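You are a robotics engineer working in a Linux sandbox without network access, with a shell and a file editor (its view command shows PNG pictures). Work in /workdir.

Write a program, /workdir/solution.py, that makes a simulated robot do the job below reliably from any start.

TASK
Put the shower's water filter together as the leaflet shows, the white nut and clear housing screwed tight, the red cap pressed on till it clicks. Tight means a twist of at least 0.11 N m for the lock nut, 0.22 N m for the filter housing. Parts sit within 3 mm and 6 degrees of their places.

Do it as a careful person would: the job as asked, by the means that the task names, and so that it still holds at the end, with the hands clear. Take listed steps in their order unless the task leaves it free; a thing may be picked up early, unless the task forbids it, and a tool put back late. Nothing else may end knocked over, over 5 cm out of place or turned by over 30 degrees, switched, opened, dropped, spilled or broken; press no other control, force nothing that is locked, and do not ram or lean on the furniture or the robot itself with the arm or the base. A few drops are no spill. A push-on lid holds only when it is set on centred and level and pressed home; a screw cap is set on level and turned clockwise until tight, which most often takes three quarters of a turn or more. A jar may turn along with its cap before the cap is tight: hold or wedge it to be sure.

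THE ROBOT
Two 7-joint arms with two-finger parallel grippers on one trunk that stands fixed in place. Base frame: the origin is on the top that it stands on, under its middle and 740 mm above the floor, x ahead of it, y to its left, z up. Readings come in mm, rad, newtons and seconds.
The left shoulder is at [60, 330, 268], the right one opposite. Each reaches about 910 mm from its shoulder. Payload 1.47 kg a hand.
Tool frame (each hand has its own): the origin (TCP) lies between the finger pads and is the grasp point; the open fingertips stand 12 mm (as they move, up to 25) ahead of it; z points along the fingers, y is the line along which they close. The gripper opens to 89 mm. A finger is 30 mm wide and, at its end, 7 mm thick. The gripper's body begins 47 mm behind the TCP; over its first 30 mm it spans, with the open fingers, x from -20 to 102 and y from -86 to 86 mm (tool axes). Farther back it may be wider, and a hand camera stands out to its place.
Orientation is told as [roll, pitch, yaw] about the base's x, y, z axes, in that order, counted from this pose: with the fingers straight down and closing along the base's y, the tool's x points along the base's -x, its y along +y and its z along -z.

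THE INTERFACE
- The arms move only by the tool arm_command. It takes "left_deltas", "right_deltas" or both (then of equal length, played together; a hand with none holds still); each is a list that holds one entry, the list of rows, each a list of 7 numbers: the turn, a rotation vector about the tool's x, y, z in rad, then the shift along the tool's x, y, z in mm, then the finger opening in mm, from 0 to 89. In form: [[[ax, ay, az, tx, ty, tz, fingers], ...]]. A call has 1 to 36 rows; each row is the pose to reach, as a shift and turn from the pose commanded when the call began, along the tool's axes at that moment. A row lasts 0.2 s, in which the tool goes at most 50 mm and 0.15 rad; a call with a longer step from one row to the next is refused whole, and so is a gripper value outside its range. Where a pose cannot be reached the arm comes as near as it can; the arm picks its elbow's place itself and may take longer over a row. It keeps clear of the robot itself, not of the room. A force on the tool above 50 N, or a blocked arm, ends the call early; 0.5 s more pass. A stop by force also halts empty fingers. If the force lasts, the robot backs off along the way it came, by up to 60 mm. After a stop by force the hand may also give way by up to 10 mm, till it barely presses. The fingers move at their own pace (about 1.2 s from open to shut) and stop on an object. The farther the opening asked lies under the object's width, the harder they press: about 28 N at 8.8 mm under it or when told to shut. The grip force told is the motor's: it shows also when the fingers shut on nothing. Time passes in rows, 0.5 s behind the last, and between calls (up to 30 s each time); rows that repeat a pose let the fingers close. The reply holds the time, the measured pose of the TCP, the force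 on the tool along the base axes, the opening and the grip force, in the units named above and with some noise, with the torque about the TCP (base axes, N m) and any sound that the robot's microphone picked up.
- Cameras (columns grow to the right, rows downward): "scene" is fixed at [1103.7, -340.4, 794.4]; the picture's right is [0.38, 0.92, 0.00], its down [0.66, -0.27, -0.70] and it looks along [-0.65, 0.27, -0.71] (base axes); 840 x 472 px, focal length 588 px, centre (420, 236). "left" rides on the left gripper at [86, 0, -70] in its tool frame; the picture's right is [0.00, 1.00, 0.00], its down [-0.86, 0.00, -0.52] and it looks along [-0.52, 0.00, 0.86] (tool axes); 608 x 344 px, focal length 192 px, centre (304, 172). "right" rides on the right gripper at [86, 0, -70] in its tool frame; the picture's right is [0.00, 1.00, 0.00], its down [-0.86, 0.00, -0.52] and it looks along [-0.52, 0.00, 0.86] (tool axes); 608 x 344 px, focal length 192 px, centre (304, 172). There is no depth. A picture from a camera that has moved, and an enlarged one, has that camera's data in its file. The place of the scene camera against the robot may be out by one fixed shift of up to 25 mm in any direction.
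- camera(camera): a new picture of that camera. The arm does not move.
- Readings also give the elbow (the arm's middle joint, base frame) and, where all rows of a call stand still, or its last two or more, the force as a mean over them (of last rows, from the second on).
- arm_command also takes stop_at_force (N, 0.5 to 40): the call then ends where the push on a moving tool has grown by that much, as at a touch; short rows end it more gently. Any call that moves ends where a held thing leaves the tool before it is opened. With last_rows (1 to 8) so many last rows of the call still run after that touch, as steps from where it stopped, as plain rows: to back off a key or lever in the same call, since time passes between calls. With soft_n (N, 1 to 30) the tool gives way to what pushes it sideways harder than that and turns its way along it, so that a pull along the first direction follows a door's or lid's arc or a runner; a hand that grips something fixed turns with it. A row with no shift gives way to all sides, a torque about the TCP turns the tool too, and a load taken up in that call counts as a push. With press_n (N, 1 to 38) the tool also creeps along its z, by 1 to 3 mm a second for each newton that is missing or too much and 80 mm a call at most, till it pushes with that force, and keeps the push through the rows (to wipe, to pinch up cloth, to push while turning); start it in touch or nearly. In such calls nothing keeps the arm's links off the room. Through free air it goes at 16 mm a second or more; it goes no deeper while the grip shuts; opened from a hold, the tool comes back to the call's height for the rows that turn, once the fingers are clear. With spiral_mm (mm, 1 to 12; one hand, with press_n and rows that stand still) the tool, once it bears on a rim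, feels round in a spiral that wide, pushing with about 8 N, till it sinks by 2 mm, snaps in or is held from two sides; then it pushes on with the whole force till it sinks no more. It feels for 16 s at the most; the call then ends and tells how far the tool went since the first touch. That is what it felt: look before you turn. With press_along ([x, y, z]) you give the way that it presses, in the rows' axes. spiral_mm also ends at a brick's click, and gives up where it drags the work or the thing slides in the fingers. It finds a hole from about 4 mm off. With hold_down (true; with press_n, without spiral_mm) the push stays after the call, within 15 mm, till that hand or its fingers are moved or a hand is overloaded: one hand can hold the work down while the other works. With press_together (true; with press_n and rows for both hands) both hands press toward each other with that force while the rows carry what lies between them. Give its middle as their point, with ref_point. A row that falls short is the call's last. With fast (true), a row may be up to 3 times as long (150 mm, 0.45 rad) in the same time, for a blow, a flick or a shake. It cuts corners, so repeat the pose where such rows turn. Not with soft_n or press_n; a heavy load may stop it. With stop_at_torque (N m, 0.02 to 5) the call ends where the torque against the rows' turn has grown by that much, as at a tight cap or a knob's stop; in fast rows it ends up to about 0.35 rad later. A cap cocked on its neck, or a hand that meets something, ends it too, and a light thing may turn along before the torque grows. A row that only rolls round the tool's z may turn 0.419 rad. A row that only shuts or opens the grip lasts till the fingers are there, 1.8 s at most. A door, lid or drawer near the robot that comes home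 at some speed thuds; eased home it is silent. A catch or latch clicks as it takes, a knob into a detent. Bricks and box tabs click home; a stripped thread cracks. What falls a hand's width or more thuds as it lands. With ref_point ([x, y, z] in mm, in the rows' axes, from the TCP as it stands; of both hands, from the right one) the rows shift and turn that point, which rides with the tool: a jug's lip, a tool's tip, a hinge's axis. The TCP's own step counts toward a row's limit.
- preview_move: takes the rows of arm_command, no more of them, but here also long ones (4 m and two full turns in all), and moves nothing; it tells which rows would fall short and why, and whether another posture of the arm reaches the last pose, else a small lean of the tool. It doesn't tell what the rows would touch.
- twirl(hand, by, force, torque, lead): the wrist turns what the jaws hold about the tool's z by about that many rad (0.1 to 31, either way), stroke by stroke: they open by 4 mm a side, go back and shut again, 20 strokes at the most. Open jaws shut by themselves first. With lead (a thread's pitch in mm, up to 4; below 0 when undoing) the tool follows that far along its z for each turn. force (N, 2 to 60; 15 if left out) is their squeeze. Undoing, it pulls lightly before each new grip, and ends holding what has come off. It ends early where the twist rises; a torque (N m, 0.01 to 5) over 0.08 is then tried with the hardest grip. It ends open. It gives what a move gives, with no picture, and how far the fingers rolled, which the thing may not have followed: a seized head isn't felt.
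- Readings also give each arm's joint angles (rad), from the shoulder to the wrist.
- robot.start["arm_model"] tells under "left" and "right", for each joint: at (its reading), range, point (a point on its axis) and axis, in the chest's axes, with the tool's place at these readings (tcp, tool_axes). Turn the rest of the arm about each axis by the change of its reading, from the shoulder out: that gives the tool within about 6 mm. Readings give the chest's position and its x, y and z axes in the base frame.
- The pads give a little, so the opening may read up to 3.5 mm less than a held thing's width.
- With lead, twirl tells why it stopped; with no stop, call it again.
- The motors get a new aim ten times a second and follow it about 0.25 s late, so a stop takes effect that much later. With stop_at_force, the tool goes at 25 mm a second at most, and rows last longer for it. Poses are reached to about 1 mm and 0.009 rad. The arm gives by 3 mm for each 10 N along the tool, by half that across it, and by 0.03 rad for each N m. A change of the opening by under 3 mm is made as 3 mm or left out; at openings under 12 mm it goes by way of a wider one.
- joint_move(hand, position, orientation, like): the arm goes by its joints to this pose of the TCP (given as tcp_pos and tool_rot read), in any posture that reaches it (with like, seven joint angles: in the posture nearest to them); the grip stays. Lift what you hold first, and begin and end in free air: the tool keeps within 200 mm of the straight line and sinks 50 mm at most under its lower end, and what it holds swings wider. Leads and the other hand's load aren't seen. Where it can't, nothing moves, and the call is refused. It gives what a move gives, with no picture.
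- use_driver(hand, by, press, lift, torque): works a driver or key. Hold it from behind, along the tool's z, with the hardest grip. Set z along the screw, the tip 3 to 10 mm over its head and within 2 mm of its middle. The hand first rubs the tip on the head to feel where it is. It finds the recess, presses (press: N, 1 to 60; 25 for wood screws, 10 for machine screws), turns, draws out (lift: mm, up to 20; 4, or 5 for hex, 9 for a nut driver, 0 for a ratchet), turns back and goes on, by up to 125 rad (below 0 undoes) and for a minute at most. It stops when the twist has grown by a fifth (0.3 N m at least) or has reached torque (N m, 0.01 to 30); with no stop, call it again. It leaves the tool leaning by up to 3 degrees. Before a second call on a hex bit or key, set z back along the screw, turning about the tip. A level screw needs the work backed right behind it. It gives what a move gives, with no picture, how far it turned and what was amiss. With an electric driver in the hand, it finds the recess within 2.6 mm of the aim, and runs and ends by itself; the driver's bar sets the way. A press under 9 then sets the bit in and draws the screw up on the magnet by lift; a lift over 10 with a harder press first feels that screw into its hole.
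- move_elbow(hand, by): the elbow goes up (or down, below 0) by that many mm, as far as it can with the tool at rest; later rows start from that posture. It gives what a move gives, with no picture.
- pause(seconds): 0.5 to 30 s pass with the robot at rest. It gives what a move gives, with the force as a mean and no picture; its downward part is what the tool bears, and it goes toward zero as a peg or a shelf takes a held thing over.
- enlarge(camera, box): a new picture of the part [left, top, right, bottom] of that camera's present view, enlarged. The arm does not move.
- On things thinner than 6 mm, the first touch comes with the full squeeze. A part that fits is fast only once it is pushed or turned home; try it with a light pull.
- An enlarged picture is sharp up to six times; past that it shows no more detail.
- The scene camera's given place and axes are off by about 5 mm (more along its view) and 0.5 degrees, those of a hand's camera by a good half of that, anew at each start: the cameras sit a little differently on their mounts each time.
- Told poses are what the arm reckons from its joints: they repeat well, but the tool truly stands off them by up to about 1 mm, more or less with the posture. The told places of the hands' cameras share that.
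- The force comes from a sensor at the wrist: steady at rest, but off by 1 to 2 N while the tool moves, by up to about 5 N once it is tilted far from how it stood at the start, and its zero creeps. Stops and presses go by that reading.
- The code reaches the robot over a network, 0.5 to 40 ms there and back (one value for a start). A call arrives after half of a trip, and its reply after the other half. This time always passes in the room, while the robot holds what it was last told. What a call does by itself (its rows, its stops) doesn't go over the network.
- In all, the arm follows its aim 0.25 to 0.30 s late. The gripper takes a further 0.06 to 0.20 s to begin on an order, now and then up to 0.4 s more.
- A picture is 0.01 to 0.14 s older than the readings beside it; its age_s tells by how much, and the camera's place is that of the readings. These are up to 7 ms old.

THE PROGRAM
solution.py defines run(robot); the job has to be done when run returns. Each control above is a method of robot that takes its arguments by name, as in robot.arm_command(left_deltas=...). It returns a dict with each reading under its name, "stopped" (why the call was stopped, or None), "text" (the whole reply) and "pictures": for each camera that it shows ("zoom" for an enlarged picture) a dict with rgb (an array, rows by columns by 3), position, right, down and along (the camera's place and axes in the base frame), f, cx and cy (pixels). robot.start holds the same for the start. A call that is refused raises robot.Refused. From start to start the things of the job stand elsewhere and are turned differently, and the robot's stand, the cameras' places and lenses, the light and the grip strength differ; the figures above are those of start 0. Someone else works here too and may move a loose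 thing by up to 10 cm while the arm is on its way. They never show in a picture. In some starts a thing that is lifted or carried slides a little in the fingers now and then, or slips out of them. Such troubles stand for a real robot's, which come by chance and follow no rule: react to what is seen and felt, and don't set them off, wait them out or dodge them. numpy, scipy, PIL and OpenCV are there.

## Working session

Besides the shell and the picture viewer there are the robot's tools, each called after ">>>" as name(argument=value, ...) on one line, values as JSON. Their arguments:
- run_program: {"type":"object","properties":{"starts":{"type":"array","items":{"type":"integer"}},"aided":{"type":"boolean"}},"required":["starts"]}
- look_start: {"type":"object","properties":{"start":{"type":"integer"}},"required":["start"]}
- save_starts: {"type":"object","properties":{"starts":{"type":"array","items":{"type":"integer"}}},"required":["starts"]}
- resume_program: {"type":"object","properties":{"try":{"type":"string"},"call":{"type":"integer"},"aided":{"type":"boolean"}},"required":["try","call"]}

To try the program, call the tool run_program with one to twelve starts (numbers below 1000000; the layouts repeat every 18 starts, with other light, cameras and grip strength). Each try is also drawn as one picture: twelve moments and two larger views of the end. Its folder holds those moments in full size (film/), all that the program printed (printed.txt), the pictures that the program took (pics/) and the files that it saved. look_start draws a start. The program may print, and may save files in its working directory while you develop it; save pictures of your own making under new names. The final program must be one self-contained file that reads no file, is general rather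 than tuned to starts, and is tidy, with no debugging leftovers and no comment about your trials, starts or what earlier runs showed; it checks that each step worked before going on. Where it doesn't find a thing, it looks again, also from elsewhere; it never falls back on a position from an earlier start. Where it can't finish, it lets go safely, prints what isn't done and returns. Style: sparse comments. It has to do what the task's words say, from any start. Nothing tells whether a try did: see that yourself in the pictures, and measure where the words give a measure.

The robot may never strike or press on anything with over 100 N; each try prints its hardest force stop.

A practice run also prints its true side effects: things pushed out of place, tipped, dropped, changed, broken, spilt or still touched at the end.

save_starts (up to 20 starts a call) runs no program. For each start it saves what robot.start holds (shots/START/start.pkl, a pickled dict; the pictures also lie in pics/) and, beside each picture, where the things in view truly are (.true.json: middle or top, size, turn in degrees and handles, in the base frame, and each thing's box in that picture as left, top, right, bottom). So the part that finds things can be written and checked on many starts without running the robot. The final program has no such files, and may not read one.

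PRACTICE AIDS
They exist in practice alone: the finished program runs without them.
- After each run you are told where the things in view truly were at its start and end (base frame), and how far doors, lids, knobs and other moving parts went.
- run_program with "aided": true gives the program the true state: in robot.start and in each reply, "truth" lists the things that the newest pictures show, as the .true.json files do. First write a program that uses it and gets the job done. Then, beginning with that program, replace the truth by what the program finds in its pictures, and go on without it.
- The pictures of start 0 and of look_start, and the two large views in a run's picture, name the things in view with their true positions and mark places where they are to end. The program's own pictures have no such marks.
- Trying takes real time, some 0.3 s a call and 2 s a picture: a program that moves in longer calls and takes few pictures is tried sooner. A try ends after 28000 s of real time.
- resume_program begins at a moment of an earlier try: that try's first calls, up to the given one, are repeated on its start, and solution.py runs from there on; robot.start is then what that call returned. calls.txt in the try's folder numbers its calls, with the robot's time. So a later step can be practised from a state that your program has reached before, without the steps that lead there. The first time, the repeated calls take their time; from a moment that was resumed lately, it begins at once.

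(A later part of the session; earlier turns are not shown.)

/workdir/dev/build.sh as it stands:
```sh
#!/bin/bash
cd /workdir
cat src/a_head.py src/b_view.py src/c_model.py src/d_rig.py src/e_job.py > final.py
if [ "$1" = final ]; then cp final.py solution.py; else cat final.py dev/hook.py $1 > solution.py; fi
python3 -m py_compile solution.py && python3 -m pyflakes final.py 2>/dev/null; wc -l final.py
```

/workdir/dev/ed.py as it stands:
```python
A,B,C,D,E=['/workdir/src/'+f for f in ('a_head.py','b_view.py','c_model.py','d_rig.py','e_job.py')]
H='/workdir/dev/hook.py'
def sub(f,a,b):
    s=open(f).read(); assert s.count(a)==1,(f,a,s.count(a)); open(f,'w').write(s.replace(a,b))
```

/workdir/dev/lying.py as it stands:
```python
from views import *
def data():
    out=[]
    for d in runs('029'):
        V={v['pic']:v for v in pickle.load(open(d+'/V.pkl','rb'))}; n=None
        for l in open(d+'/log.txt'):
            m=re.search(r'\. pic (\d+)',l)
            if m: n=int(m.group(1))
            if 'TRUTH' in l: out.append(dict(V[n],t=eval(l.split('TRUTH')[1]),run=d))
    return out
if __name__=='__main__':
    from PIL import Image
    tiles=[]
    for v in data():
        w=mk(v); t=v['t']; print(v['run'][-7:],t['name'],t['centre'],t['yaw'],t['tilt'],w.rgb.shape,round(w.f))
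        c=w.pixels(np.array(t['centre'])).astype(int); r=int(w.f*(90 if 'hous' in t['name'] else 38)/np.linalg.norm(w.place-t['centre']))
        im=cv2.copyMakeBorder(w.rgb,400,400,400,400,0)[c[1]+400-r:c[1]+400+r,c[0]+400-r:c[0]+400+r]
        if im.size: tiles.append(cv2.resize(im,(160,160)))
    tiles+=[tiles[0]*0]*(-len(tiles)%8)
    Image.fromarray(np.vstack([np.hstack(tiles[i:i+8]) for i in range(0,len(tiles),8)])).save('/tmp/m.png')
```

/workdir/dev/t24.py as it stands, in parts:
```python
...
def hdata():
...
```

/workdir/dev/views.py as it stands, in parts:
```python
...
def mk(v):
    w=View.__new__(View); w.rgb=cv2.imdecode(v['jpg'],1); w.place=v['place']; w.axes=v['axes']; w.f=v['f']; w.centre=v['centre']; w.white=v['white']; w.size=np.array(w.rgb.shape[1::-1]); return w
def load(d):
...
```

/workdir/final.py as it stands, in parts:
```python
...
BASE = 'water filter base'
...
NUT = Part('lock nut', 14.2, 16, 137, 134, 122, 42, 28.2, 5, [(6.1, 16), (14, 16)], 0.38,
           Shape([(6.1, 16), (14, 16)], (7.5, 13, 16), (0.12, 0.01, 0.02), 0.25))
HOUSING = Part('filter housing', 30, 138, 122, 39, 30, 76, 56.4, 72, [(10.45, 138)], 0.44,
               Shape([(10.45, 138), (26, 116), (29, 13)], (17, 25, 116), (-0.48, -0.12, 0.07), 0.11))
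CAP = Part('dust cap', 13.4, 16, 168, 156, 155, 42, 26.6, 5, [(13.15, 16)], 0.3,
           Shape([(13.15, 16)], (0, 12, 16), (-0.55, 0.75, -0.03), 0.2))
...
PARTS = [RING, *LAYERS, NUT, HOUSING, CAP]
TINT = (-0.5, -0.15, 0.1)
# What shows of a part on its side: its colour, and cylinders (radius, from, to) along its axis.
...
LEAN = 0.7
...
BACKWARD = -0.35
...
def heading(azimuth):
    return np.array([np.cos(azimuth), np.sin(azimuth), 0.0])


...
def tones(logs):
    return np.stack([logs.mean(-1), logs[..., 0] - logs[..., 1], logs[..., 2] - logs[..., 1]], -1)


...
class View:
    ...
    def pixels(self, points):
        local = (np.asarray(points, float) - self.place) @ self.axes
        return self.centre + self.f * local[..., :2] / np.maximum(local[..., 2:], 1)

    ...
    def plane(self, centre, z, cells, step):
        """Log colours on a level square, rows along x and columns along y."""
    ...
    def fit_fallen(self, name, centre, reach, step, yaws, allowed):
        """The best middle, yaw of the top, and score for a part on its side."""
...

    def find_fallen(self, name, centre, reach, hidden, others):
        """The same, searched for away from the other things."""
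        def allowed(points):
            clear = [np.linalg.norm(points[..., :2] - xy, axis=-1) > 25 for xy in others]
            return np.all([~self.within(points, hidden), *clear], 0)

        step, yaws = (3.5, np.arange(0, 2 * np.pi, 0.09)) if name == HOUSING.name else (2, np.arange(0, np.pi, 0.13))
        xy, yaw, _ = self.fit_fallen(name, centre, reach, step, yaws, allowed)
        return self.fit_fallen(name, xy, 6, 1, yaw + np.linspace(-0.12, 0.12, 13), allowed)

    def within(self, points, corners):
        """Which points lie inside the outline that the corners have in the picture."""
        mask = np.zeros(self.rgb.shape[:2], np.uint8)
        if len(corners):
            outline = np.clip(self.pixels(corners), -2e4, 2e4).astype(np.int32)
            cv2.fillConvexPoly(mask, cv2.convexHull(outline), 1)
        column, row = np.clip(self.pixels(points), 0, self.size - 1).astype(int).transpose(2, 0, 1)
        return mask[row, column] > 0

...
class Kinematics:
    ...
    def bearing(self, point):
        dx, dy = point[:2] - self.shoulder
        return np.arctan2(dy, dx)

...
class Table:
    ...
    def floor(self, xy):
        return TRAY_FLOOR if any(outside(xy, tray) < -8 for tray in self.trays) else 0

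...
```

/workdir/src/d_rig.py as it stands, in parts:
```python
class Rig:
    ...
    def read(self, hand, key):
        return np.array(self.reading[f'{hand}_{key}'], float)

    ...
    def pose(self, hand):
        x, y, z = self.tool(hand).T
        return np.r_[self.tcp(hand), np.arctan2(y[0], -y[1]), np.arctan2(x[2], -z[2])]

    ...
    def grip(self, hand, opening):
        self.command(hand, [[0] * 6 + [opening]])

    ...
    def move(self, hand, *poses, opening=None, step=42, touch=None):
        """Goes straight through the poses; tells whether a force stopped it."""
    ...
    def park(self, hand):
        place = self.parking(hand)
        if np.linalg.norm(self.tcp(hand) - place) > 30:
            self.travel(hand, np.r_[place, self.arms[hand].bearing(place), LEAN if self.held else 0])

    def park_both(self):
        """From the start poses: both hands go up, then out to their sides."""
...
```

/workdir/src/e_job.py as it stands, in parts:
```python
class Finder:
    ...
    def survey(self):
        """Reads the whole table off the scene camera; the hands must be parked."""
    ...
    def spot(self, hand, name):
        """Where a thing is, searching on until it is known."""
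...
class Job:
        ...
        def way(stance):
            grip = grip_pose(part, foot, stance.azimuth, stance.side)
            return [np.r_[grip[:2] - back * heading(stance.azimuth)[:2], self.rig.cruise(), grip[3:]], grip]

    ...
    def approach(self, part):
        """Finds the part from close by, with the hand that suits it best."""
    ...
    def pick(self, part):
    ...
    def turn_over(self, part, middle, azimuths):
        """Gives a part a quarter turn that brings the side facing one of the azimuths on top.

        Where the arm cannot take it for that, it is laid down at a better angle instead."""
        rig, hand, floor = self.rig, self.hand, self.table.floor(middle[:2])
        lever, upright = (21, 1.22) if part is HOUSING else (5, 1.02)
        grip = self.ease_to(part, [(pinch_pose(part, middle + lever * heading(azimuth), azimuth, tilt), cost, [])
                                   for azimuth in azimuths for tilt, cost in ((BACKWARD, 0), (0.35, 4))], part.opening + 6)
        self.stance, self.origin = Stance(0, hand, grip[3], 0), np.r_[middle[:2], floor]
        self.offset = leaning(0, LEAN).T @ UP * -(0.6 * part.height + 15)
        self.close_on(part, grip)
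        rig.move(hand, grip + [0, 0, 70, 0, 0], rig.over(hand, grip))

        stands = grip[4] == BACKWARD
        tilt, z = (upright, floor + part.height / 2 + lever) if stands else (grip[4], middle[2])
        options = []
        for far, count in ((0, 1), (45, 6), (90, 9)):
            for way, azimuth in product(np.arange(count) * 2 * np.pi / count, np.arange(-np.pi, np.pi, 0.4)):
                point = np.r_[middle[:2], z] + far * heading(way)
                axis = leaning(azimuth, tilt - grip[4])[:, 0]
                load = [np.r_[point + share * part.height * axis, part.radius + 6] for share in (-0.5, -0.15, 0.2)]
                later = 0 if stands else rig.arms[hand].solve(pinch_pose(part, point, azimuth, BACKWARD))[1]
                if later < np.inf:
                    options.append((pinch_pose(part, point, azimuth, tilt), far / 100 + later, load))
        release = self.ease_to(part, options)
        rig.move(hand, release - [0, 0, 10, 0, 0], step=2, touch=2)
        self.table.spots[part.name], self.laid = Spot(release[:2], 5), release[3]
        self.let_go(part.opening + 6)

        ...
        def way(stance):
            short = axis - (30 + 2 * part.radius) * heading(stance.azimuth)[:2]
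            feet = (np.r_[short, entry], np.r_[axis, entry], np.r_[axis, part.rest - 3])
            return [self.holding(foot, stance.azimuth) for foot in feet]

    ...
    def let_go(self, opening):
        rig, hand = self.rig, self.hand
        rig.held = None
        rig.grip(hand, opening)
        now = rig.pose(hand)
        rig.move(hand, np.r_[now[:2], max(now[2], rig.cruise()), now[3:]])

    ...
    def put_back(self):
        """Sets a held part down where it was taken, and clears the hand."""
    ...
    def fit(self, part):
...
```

>>> run_program(starts=[4,17,9,7], aided=true)

```text
start 4: the program ran to its end; ended at 91 s after 92 calls; force stops 0; side effects: none; picture: runs/033_start4/film.png
truly, at the start (base frame, mm): water filter base middle [462.0, -177.0, 69.0], turned -150.0 degrees; sealing ring middle [660.0, -216.0, 14.0], turned 90.0 degrees; steel strainer middle [339.0, -188.0, 9.0], turned 81.0 degrees; gold cartridge middle [180.0, -72.0, 10.0], turned -96.0 degrees; orange cartridge middle [265.0, -176.0, 14.0], turned 81.0 degrees; black cartridge middle [326.0, -267.0, 14.0], turned 81.0 degrees; sediment pad middle [191.0, -164.0, 9.0], turned 81.0 degrees; lock nut middle [635.0, -135.0, 12.0], turned 90.0 degrees; filter housing middle [772.0, -160.0, 73.0], turned 90.0 degrees; dust cap middle [698.0, -135.0, 12.0], turned 90.0 degrees; filter leaflet middle [658.0, 125.0, 133.0], turned 3.0 degrees; small red t-shirt middle [296.0, 146.0, 11.0], its own corners (two of the hem, then the upper outer ends) [[269.0, 255.0, 12.0], [343.0, 255.0, 8.0], [362.0, 176.0, 9.0], [231.0, 174.0, 11.0]], the middle of its top edge [291.0, 258.0, 8.0], 27% lying open; filter layer tray middle [258.0, -216.0, 7.0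], turned -9.0 degrees
truly, at the end (base frame, mm): water filter base middle [462.0, -177.0, 69.0], turned -150.0 degrees; sealing ring middle [660.0, -216.0, 14.0], turned 90.0 degrees; steel strainer middle [339.0, -188.0, 9.0], turned 81.0 degrees; gold cartridge middle [180.0, -72.0, 10.0], turned -96.0 degrees; orange cartridge middle [265.0, -176.0, 14.0], turned 81.0 degrees; black cartridge middle [326.0, -267.0, 14.0], turned 81.0 degrees; sediment pad middle [191.0, -164.0, 9.0], turned 81.0 degrees; lock nut middle [635.0, -135.0, 12.0], turned 90.0 degrees; filter housing middle [838.0, -141.0, 40.0], turned 99.0 degrees; dust cap middle [698.0, -135.0, 12.0], turned 90.0 degrees
  toppled filter housing [838.0, -141.0, 40.0] yaw 99.0 tilt 106 t 56.9
    no way to turn the filter housing over was found
     now filter housing [838.0, -141.0, 40.0] yaw 99.0 tilt 106 t 63.1
    no way to turn the filter housing over was found
     now filter housing [838.0, -141.0, 40.0] yaw 99.0 tilt 106 t 66.8
    no way to turn the filter housing over was found
     now filter housing [838.0, -141.0, 40.0] yaw 99.0 tilt 106 t 70.6
    no way to turn the filter housing over was found
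     now filter housing [838.0, -141.0, 40.0] yaw 99.0 tilt 106 t 74.3
    no way to turn the filter housing over was found
     now filter housing [838.0, -141.0, 40.0] yaw 99.0 tilt 106 t 78.0
    no way to turn the filter housing over was found
     now filter housing [838.0, -141.0, 40.0] yaw 99.0 tilt 106 t 81.6
    no way to turn the filter housing over was found
     now filter housing [838.0, -141.0, 40.0] yaw 99.0 tilt 106 t 85.3
  end filter housing [838.0, -141.0, 40.0] yaw 99.0 tilt 106 t 86.8
t 90.8 real 165 cpu 23

start 17: the program ran to its end; ended at 191 s after 129 calls; force stops 0; side effects: filter housing on the floor; picture: runs/033_start17/film.png
truly, at the start (base frame, mm): water filter base middle [533.0, -20.0, 69.0], turned 98.0 degrees; sealing ring middle [566.0, 210.0, 14.0], turned 180.0 degrees; steel strainer middle [473.0, -123.0, 9.0], turned -179.0 degrees; gold cartridge middle [509.0, -263.0, 14.0], turned 54.0 degrees; orange cartridge middle [474.0, -198.0, 14.0], turned -179.0 degrees; black cartridge middle [553.0, -122.0, 14.0], turned -179.0 degrees; sediment pad middle [638.0, -331.0, 5.0], turned 152.0 degrees; lock nut middle [485.0, 185.0, 12.0], turned 180.0 degrees; filter housing middle [510.0, 322.0, 73.0], turned 180.0 degrees; dust cap middle [485.0, 248.0, 12.0], turned 180.0 degrees; filter leaflet middle [249.0, 165.0, 133.0], turned 95.0 degrees; filter layer tray middle [514.0, -198.0, 7.0], turned 91.0 degrees; filter housing tray middle [530.0, 260.0, 7.0], turned 90.0 degrees; small red t-shirt middle [204.0, -154.0, 11.0], its own corners (two of the hem, then the upper outer ends) [[95.0, -181.0, 12.0], [95.0, -107.0, 8.0], [174.0, -88.0, 9.0], [176.0, -219.0, 11.0]], the middle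 of its top edge [92.0, -159.0, 8.0], 27% lying open
truly, at the end (base frame, mm): water filter base middle [533.0, -20.0, 69.0], turned 98.0 degrees; sealing ring middle [565.0, 200.0, 14.0], turned 168.0 degrees; steel strainer middle [473.0, -123.0, 9.0], turned -179.0 degrees; gold cartridge middle [509.0, -263.0, 14.0], turned 54.0 degrees; orange cartridge middle [474.0, -198.0, 14.0], turned -179.0 degrees; black cartridge middle [553.0, -122.0, 14.0], turned -179.0 degrees; sediment pad middle [638.0, -331.0, 5.0], turned 152.0 degrees; lock nut middle [483.0, 183.0, 12.0], turned -178.0 degrees; dust cap middle [467.0, 244.0, 12.0], turned 176.0 degrees
  toppled filter housing [506.0, 247.0, 32.0] yaw -172.0 tilt 90 t 57.2
    the filter housing lay on its side
     now filter housing [530.0, 288.0, 73.0] yaw -148.0 tilt 0 t 94.9
  toppled filter housing [810.0, 436.0, -668.0] yaw 86.0 tilt 90 t 114.6
FAILED the filter housing is nowhere to be seen
  end filter housing [440.0, 466.0, -671.0] yaw 22.0 tilt 0 t 191.3
t 191.3 real 338 cpu 52

start 9: the program ran to its end; ended at 228 s after 151 calls; force stops 0; side effects: filter housing on the floor; picture: runs/033_start9/film.png
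truly, at the start (base frame, mm): water filter base middle [489.0, -164.0, 69.0], turned -176.0 degrees; sealing ring middle [652.0, -206.0, 14.0], turned 89.0 degrees; steel strainer middle [330.0, -160.0, 9.0], turned 86.0 degrees; gold cartridge middle [195.0, -236.0, 14.0], turned -7.0 degrees; orange cartridge middle [255.0, -154.0, 14.0], turned 86.0 degrees; black cartridge middle [324.0, -239.0, 14.0], turned 86.0 degrees; sediment pad middle [180.0, -149.0, 9.0], turned 86.0 degrees; lock nut middle [628.0, -125.0, 12.0], turned 89.0 degrees; filter housing middle [765.0, -152.0, 73.0], turned 89.0 degrees; dust cap middle [691.0, -126.0, 12.0], turned 89.0 degrees; filter layer tray middle [252.0, -194.0, 7.0], turned -4.0 degrees; filter leaflet middle [710.0, 125.0, 133.0], turned -5.0 degrees; small red t-shirt middle [296.0, 146.0, 11.0], its own corners (two of the hem, then the upper outer ends) [[269.0, 255.0, 12.0], [343.0, 255.0, 8.0], [362.0, 176.0, 9.0], [231.0, 174.0, 11.0]], the middle of its top edge [291.0, 258.0, 8.0], 27% lying open
truly, at the end (base frame, mm): water filter base middle [486.0, -161.0, 69.0], turned -175.0 degrees; sealing ring middle [648.0, -208.0, 14.0], turned 90.0 degrees; steel strainer middle [330.0, -160.0, 9.0], turned 86.0 degrees; gold cartridge middle [195.0, -236.0, 14.0], turned -7.0 degrees; orange cartridge middle [255.0, -154.0, 14.0], turned 86.0 degrees; black cartridge middle [324.0, -239.0, 14.0], turned 86.0 degrees; sediment pad middle [180.0, -149.0, 9.0], turned 86.0 degrees; lock nut middle [628.0, -125.0, 12.0], turned 89.0 degrees; filter housing middle [687.0, -79.0, -711.0], turned -52.0 degrees; dust cap middle [687.0, -108.0, 12.0], turned 94.0 degrees
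  toppled filter housing [736.0, -164.0, 32.0] yaw 105.0 tilt 90 t 61.0
    the filter housing lay on its side
     now filter housing [738.0, -162.0, 73.0] yaw -44.0 tilt 0 t 136.2
  toppled filter housing [687.0, -79.0, -711.0] yaw -52.0 tilt 90 t 157.1
FAILED the filter housing is nowhere to be seen
  end filter housing [687.0, -79.0, -711.0] yaw -52.0 tilt 90 t 228.4
t 228.4 real 415 cpu 61

start 7: the program ran to its end; ended at 96 s after 94 calls; force stops 0; side effects: none; picture: runs/033_start7/film.png
truly, at the start (base frame, mm): water filter base middle [465.0, -114.0, 69.0], turned -41.0 degrees; sealing ring middle [650.0, -213.0, 14.0], turned 87.0 degrees; steel strainer middle [327.0, -166.0, 9.0], turned 89.0 degrees; gold cartridge middle [239.0, -264.0, 14.0], turned -119.0 degrees; orange cartridge middle [252.0, -165.0, 14.0], turned 89.0 degrees; black cartridge middle [326.0, -246.0, 14.0], turned 89.0 degrees; sediment pad middle [161.0, -183.0, 9.0], turned 123.0 degrees; lock nut middle [629.0, -131.0, 12.0], turned 87.0 degrees; filter housing middle [765.0, -161.0, 73.0], turned 87.0 degrees; dust cap middle [692.0, -133.0, 12.0], turned 87.0 degrees; filter leaflet middle [626.0, 80.0, 133.0], turned 1.0 degrees; small red t-shirt middle [296.0, 146.0, 11.0], its own corners (two of the hem, then the upper outer ends) [[269.0, 255.0, 12.0], [343.0, 255.0, 8.0], [362.0, 176.0, 9.0], [231.0, 174.0, 11.0]], the middle of its top edge [291.0, 258.0, 8.0], 27% lying open; filter layer tray middle [252.0, -205.0, 7.0], turned -1.0 degrees; filter housing tray middle [702.0, -179.0, 7.0], turned -3.0 degrees
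truly, at the end (base frame, mm): water filter base middle [465.0, -114.0, 69.0], turned -41.0 degrees; sealing ring middle [650.0, -213.0, 14.0], turned 87.0 degrees; steel strainer middle [327.0, -166.0, 9.0], turned 89.0 degrees; gold cartridge middle [239.0, -264.0, 14.0], turned -119.0 degrees; orange cartridge middle [252.0, -165.0, 14.0], turned 89.0 degrees; black cartridge middle [326.0, -246.0, 14.0], turned 89.0 degrees; sediment pad middle [161.0, -183.0, 9.0], turned 123.0 degrees; lock nut middle [629.0, -131.0, 12.0], turned 87.0 degrees; filter housing middle [835.0, -118.0, 39.0], turned 125.0 degrees; dust cap middle [692.0, -133.0, 12.0], turned 87.0 degrees
  toppled filter housing [835.0, -118.0, 39.0] yaw 125.0 tilt 104 t 61.6
    no way to turn the filter housing over was found
     now filter housing [835.0, -118.0, 39.0] yaw 125.0 tilt 104 t 68.0
    no way to turn the filter housing over was found
     now filter housing [835.0, -118.0, 39.0] yaw 125.0 tilt 104 t 71.7
    no way to turn the filter housing over was found
     now filter housing [835.0, -118.0, 39.0] yaw 125.0 tilt 104 t 75.4
    no way to turn the filter housing over was found
     now filter housing [835.0, -118.0, 39.0] yaw 125.0 tilt 104 t 79.1
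    no way to turn the filter housing over was found
     now filter housing [835.0, -118.0, 39.0] yaw 125.0 tilt 104 t 82.8
    no way to turn the filter housing over was found
     now filter housing [835.0, -118.0, 39.0] yaw 125.0 tilt 104 t 86.6
    no way to turn the filter housing over was found
     now filter housing [835.0, -118.0, 39.0] yaw 125.0 tilt 104 t 90.4
  end filter housing [835.0, -118.0, 39.0] yaw 125.0 tilt 104 t 92.0
t 96.0 real 171 cpu 23
```

```bash
cd /workdir; cat > /tmp/p.py <<'E'
from ed import *
s=open(B).read()
i=s.index("    def find_fallen("); j=s.index("    def within(")
s=s[:i]+'''    def band_misfit(self, middle, yaw):
        """How unlike the steel band round its foot the housing looks there, if it lies that way."""
        flanks = [np.r_[middle, 51] - 61 * heading(yaw) + side * heading(yaw + np.pi / 2) for side in (-21, 21)]
        seen = tones(np.array([np.median(self.plane(flank, flank[2], 2, 1.5), (0, 1)) for flank in flanks]))
        return np.minimum((((seen - STEEL) / (0.25, 0.1, 0.1)) ** 2).sum(1), 6).sum()

    def find_fallen(self, name, centre, reach, hidden, others):
        """Middle, yaw of the top, and score of a part on its side, away from the other things."""
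        def allowed(points):
            clear = [np.linalg.norm(points[..., :2] - xy, axis=-1) > 25 for xy in others]
            return np.all([~self.within(points, hidden), *clear], 0)

        fine = np.linspace(-0.12, 0.12, 13)
        if name != HOUSING.name:
            xy, yaw, _ = self.fit_fallen(name, centre, reach, 2, np.arange(0, np.pi, 0.13), allowed)
            return self.fit_fallen(name, xy, 6, 1, yaw + fine, allowed)
        xy, yaw, _ = self.fit_fallen(name, centre, reach, 3.5, np.arange(0, 2 * np.pi, 0.09), allowed)
        fits = [self.fit_fallen(name, xy, 9, 1, yaw + turn + fine, allowed) for turn in (0, np.pi)]
        return min(fits, key=lambda fit: 0.04 * self.band_misfit(*fit[:2]) - fit[2])

'''+s[j:]
open(B,'w').write(s)
sub(A,"TINT = (-0.5, -0.15, 0.1)","TINT, STEEL = (-0.5, -0.15, 0.1), (-0.55, 0.02, -0.01)")
sub(E,"for tilt, cost in ((BACKWARD, 0), (0.35, 4))]","for tilt, cost in ((BACKWARD, 0), (0.35, 4), (LEAN, 6))]")
sub(E,"for far, count in ((0, 1), (45, 6), (90, 9)):","for far, count in ((0, 1), (45, 6), (90, 9), (180, 12))[:4 - stands]:")
sub(E,"stands = grip[4] == BACKWARD","stands = bool(grip[4] < 0)")
E
cd dev && PYTHONPATH=. python3 /tmp/p.py; ./build.sh; cat > t25.py <<'E'
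from t24 import *
L=hdata()
V=pickle.load(open('/workdir/runs/030_start55/V.pkl','rb'))
L+=[dict(v,c=np.array([665,-154,33.]),run='030_start55') for v in V if v['pic'] in (68,73,74,75,76,80)]
from lying import data
L+=[dict(v,c=np.array(v['t']['centre'])) for v in data()[-2:] if 'hous' in v['t']['name']]
tiles=[]
for i,v in enumerate(L):
    w=mk(v); c=v['c']; xy,yaw,sc=w.find_fallen(HOUSING.name,c,40,[],[])
    x2=w.fit_fallen(HOUSING.name,xy,9,1,yaw+np.pi+np.linspace(-.12,.12,13),lambda p:True)
    print(i,v['pic'],np.round(xy-c[:2]),round(yaw,2),round(sc,2),round(w.band_misfit(xy,yaw),1),'flip',round(x2[2],2),round(w.band_misfit(*x2[:2]),1))
    im=cv2.resize(w.rgb,None,fx=2,fy=2)
    p=(2*w.pixels(c)).astype(int); r=2*int(w.f*95/np.linalg.norm(w.place-c))
    cv2.arrowedLine(im,tuple(p),tuple((2*w.pixels(c+35*heading(yaw))).astype(int)),(255,0,255),2,tipLength=.4)
    im=cv2.copyMakeBorder(im,900,900,900,900,0)[p[1]+900-r:p[1]+900+r,p[0]+900-r:p[0]+900+r]; tiles.append(cv2.resize(im,(150,150),interpolation=cv2.INTER_AREA))
tiles+=[tiles[0]*0]*(-len(tiles)%8)
Image.fromarray(np.vstack([np.hstack(tiles[i:i+8]) for i in range(0,len(tiles),8)])).save('/tmp/m.png')
E
python3 t25.py
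```

```text
1395 final.py
0 71 [-2. 30.] 6.25 0.12 9.8 flip 0.12 6.4
1 57 [-1.  1.] 5.64 0.18 6.2 flip 0.09 12.0
2 38 [-0. -1.] 4.47 0.18 0.4 flip 0.09 12.0
3 39 [-0. -1.] 4.46 0.2 0.6 flip 0.16 12.0
4 61 [ 1. -2.] 1.73 0.23 0.6 flip 0.13 12.0
5 41 [-2.  1.] 3.49 0.27 1.0 flip 0.09 12.0
6 32 [-2. -1.] 0.52 0.15 0.5 flip 0.17 3.3
7 35 [-1.  1.] 5.11 0.2 0.4 flip 0.1 12.0
8 38 [-0.  0.] 1.66 0.18 2.4 flip 0.09 12.0
9 55 [1. 1.] 3.35 0.19 0.6 flip 0.12 12.0
10 64 [0. 1.] 3.35 0.21 0.6 flip 0.13 12.0
11 30 [-0.  2.] 0.17 0.16 0.7 flip 0.1 3.6
12 31 [-7. -1.] 3.33 0.2 1.7 flip 0.15 0.4
13 15 [0. 2.] 4.88 0.23 0.6 flip 0.12 12.0
14 16 [-1.  1.] 4.86 0.26 0.4 flip 0.14 12.0
15 15 [-2. -2.] -0.04 0.18 0.6 flip 0.11 1.2
16 16 [ 4. -4.] -0.03 0.19 0.4 flip 0.11 5.0
17 19 [-2. -4.] -0.03 0.18 0.1 flip 0.1 4.0
18 15 [0. 1.] 0.3 0.19 0.6 flip 0.1 2.5
19 16 [2. 0.] 0.34 0.22 0.8 flip 0.09 3.2
20 25 [ 0. -1.] 0.32 0.23 0.5 flip 0.1 4.0
21 31 [1. 0.] 0.32 0.23 0.8 flip 0.1 2.7
22 18 [16. -4.] 3.4 0.27 1.3 flip 0.17 12.0
23 22 [1. 1.] 3.4 0.23 0.6 flip 0.09 12.0
24 68 [0. 0.] 3.2 0.13 6.3 flip 0.11 12.0
25 73 [1. 1.] 3.15 0.17 0.9 flip 0.08 11.0
26 74 [0. 2.] 3.22 0.22 6.2 flip 0.13 12.0
27 75 [-2. -3.] 3.21 0.17 2.5 flip 0.11 11.2
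28 76 [ 6. -1.] 3.19 0.16 3.2 flip 0.11 12.0
29 80 [ 2. -4.] 3.15 0.19 6.2 flip 0.13 6.7
30 32 [-1.  2.] 3.94 0.19 2.4 flip 0.11 12.0
31 33 [2. 4.] 3.98 0.16 3.3 flip 0.1 12.0
```

View /tmp/m.png

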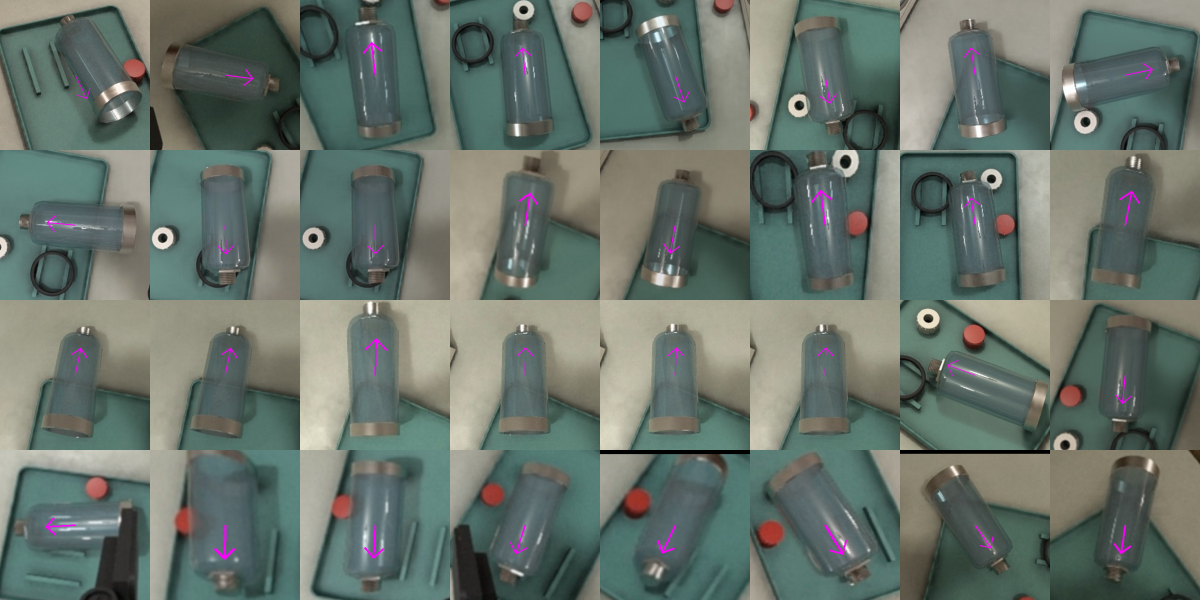

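```bash
cd /workdir; sed -i 's/0.04 \* self.band_misfit/0.06 * self.band_misfit/' src/b_view.py
cat > dev/x5.py <<'E'

def _tr(job, part, tag):
    job.rig.robot.camera(camera='scene'); job.rig.robot.camera(camera=job.hand)
    t = _T[part.name]; print(' ', tag, part.name, t['centre'], 'yaw', t['yaw'], 'tilt', t['tilt'], 't', _S['t'])
def _recover(job, part, n=5):
    job.finder.upset = True; job.laid = None; job.balked = []
    for _ in range(n):
        try:
            job.pick(part); return True
        except Retry as e:
            print('   ', e); job.put_back(); _tr(job, part, '   now')
        except Failed as e:
            print('FAILED', e); break
def _flip(job, part):
    rig = job.rig; job.balked = []; job.laid = None
    try:
        xy = job.approach(part).xy; fl = job.table.floor(xy); b = rig.arms[job.hand].bearing(xy)
        job.turn_over(part, np.r_[xy, fl + 14], b + np.arange(8) * np.pi / 4)
        job.finder.upset = True
        job.pick(part)
    except Retry as e: print('setup', e)
    job.put_back(); _tr(job, part, 'flipped')
def _DEV(job):
    rig = job.rig
    rig.park_both(); job.finder.survey()
    for tall in (BASE, HOUSING.name): job.finder.spot(None, tall)
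    part = HOUSING
    _recover(job, part)
    p = rig.pose(job.hand)
    rig.move(job.hand, p + [0, 0, 25, 0, 0], np.r_[p[:2], p[2] + 25, p[3], 0.15]); job.let_go(89)
    _tr(job, part, 'toppled')
    _recover(job, part); job.put_back(); _tr(job, part, 'end')
    for part in (CAP, NUT):
        _flip(job, part); _recover(job, part); job.put_back(); _tr(job, part, 'end')
    rig.park('right'); rig.park('left')
E
dev/build.sh dev/x5.py
```

```text
1395 final.py
```

>>> run_program(starts=[4,7], aided=true)

```text
start 4: the program ran to its end; ended at 617 s after 383 calls; force stops 0; side effects: none; picture: runs/034_start4/film.png
truly, at the start (base frame, mm): water filter base middle [462.0, -177.0, 69.0], turned -150.0 degrees; sealing ring middle [660.0, -216.0, 14.0], turned 90.0 degrees; steel strainer middle [339.0, -188.0, 9.0], turned 81.0 degrees; gold cartridge middle [180.0, -72.0, 10.0], turned -96.0 degrees; orange cartridge middle [265.0, -176.0, 14.0], turned 81.0 degrees; black cartridge middle [326.0, -267.0, 14.0], turned 81.0 degrees; sediment pad middle [191.0, -164.0, 9.0], turned 81.0 degrees; lock nut middle [635.0, -135.0, 12.0], turned 90.0 degrees; filter housing middle [772.0, -160.0, 73.0], turned 90.0 degrees; dust cap middle [698.0, -135.0, 12.0], turned 90.0 degrees; filter leaflet middle [658.0, 125.0, 133.0], turned 3.0 degrees; small red t-shirt middle [296.0, 146.0, 11.0], its own corners (two of the hem, then the upper outer ends) [[269.0, 255.0, 12.0], [343.0, 255.0, 8.0], [362.0, 176.0, 9.0], [231.0, 174.0, 11.0]], the middle of its top edge [291.0, 258.0, 8.0], 27% lying open; filter layer tray middle [258.0, -216.0, 7.0], turned -9.0 degrees
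truly, at the end (base frame, mm): water filter base middle [462.0, -177.0, 69.0], turned -150.0 degrees; sealing ring middle [666.0, -216.0, 14.0], turned 87.0 degrees; steel strainer middle [339.0, -188.0, 9.0], turned 81.0 degrees; gold cartridge middle [180.0, -72.0, 10.0], turned -96.0 degrees; orange cartridge middle [265.0, -176.0, 14.0], turned 81.0 degrees; black cartridge middle [326.0, -267.0, 14.0], turned 81.0 degrees; sediment pad middle [191.0, -164.0, 9.0], turned 81.0 degrees; lock nut middle [635.0, -140.0, 12.0], turned 100.0 degrees; filter housing middle [547.0, -64.0, 69.0], turned -157.0 degrees; dust cap middle [664.0, -219.0, 17.0], turned 93.0 degrees
  toppled filter housing [811.0, -125.0, 39.0] yaw 95.0 tilt 84 t 58.1
    the filter housing lay on its side
     now filter housing [633.0, -33.0, 29.0] yaw 56.0 tilt 90 t 103.2
    the filter housing lay on its side
     now filter housing [547.0, -65.0, 69.0] yaw -157.0 tilt 0 t 145.8
  end filter housing [547.0, -64.0, 69.0] yaw -157.0 tilt 0 t 167.6
setup the fingers did not close well on the dust cap
  flipped dust cap [771.0, -194.0, 17.0] yaw -43.0 tilt 89 t 223.9
    the dust cap lay on its side
     now dust cap [724.0, -200.0, 17.0] yaw 5.0 tilt 89 t 271.0
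    the dust cap lay on its side
     now dust cap [768.0, -201.0, 12.0] yaw 16.0 tilt 180 t 304.8
    no way to turn the dust cap over was found
     now dust cap [651.0, -215.0, 18.0] yaw 145.0 tilt 30 t 365.3
    the fingers did not close well on the dust cap
     now dust cap [664.0, -219.0, 17.0] yaw 93.0 tilt 89 t 393.2
FAILED the dust cap is nowhere to be seen
  end dust cap [664.0, -219.0, 17.0] yaw 93.0 tilt 89 t 468.7
setup the lock nut lay on its side
  flipped lock nut [634.0, -137.0, 18.0] yaw -152.0 tilt 90 t 547.1
    the lock nut lay on its side
     now lock nut [635.0, -140.0, 12.0] yaw 100.0 tilt 0 t 589.2
  end lock nut [635.0, -140.0, 12.0] yaw 100.0 tilt 0 t 612.5
t 617.3 real 1060 cpu 89

start 7: the program ran to its end; ended at 455 s after 250 calls; force stops 0; side effects: none; picture: runs/034_start7/film.png
truly, at the start (base frame, mm): water filter base middle [465.0, -114.0, 69.0], turned -41.0 degrees; sealing ring middle [650.0, -213.0, 14.0], turned 87.0 degrees; steel strainer middle [327.0, -166.0, 9.0], turned 89.0 degrees; gold cartridge middle [239.0, -264.0, 14.0], turned -119.0 degrees; orange cartridge middle [252.0, -165.0, 14.0], turned 89.0 degrees; black cartridge middle [326.0, -246.0, 14.0], turned 89.0 degrees; sediment pad middle [161.0, -183.0, 9.0], turned 123.0 degrees; lock nut middle [629.0, -131.0, 12.0], turned 87.0 degrees; filter housing middle [765.0, -161.0, 73.0], turned 87.0 degrees; dust cap middle [692.0, -133.0, 12.0], turned 87.0 degrees; filter leaflet middle [626.0, 80.0, 133.0], turned 1.0 degrees; small red t-shirt middle [296.0, 146.0, 11.0], its own corners (two of the hem, then the upper outer ends) [[269.0, 255.0, 12.0], [343.0, 255.0, 8.0], [362.0, 176.0, 9.0], [231.0, 174.0, 11.0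]], the middle of its top edge [291.0, 258.0, 8.0], 27% lying open; filter layer tray middle [252.0, -205.0, 7.0], turned -1.0 degrees; filter housing tray middle [702.0, -179.0, 7.0], turned -3.0 degrees
truly, at the end (base frame, mm): water filter base middle [465.0, -114.0, 69.0], turned -41.0 degrees; sealing ring middle [648.0, -213.0, 14.0], turned 87.0 degrees; steel strainer middle [327.0, -166.0, 9.0], turned 89.0 degrees; gold cartridge middle [239.0, -264.0, 14.0], turned -119.0 degrees; orange cartridge middle [252.0, -165.0, 14.0], turned 89.0 degrees; black cartridge middle [326.0, -246.0, 14.0], turned 89.0 degrees; sediment pad middle [161.0, -183.0, 9.0], turned 123.0 degrees; lock nut middle [663.0, -135.0, 12.0], turned 48.0 degrees; filter housing middle [706.0, -324.0, 69.0], turned 96.0 degrees; dust cap middle [711.0, -188.0, 12.0], turned 40.0 degrees
  toppled filter housing [800.0, -153.0, 39.0] yaw 113.0 tilt 84 t 63.6
    the filter housing lay on its side
     now filter housing [702.0, -324.0, 28.0] yaw 162.0 tilt 90 t 112.8
    the filter housing lay on its side
     now filter housing [705.0, -323.0, 69.0] yaw 95.0 tilt 0 t 152.6
  end filter housing [706.0, -324.0, 69.0] yaw 96.0 tilt 0 t 174.8
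setup the dust cap lay on its side
  flipped dust cap [714.0, -188.0, 17.0] yaw -155.0 tilt 90 t 251.9
    the dust cap lay on its side
     now dust cap [711.0, -188.0, 12.0] yaw 40.0 tilt 0 t 291.5
  end dust cap [711.0, -188.0, 12.0] yaw 40.0 tilt 0 t 314.5
setup the lock nut lay on its side
  flipped lock nut [624.0, -134.0, 18.0] yaw 162.0 tilt 90 t 385.9
    the lock nut lay on its side
     now lock nut [664.0, -136.0, 12.0] yaw 48.0 tilt 0 t 428.2
  end lock nut [663.0, -135.0, 12.0] yaw 48.0 tilt 0 t 451.7
t 455.3 real 735 cpu 51
```

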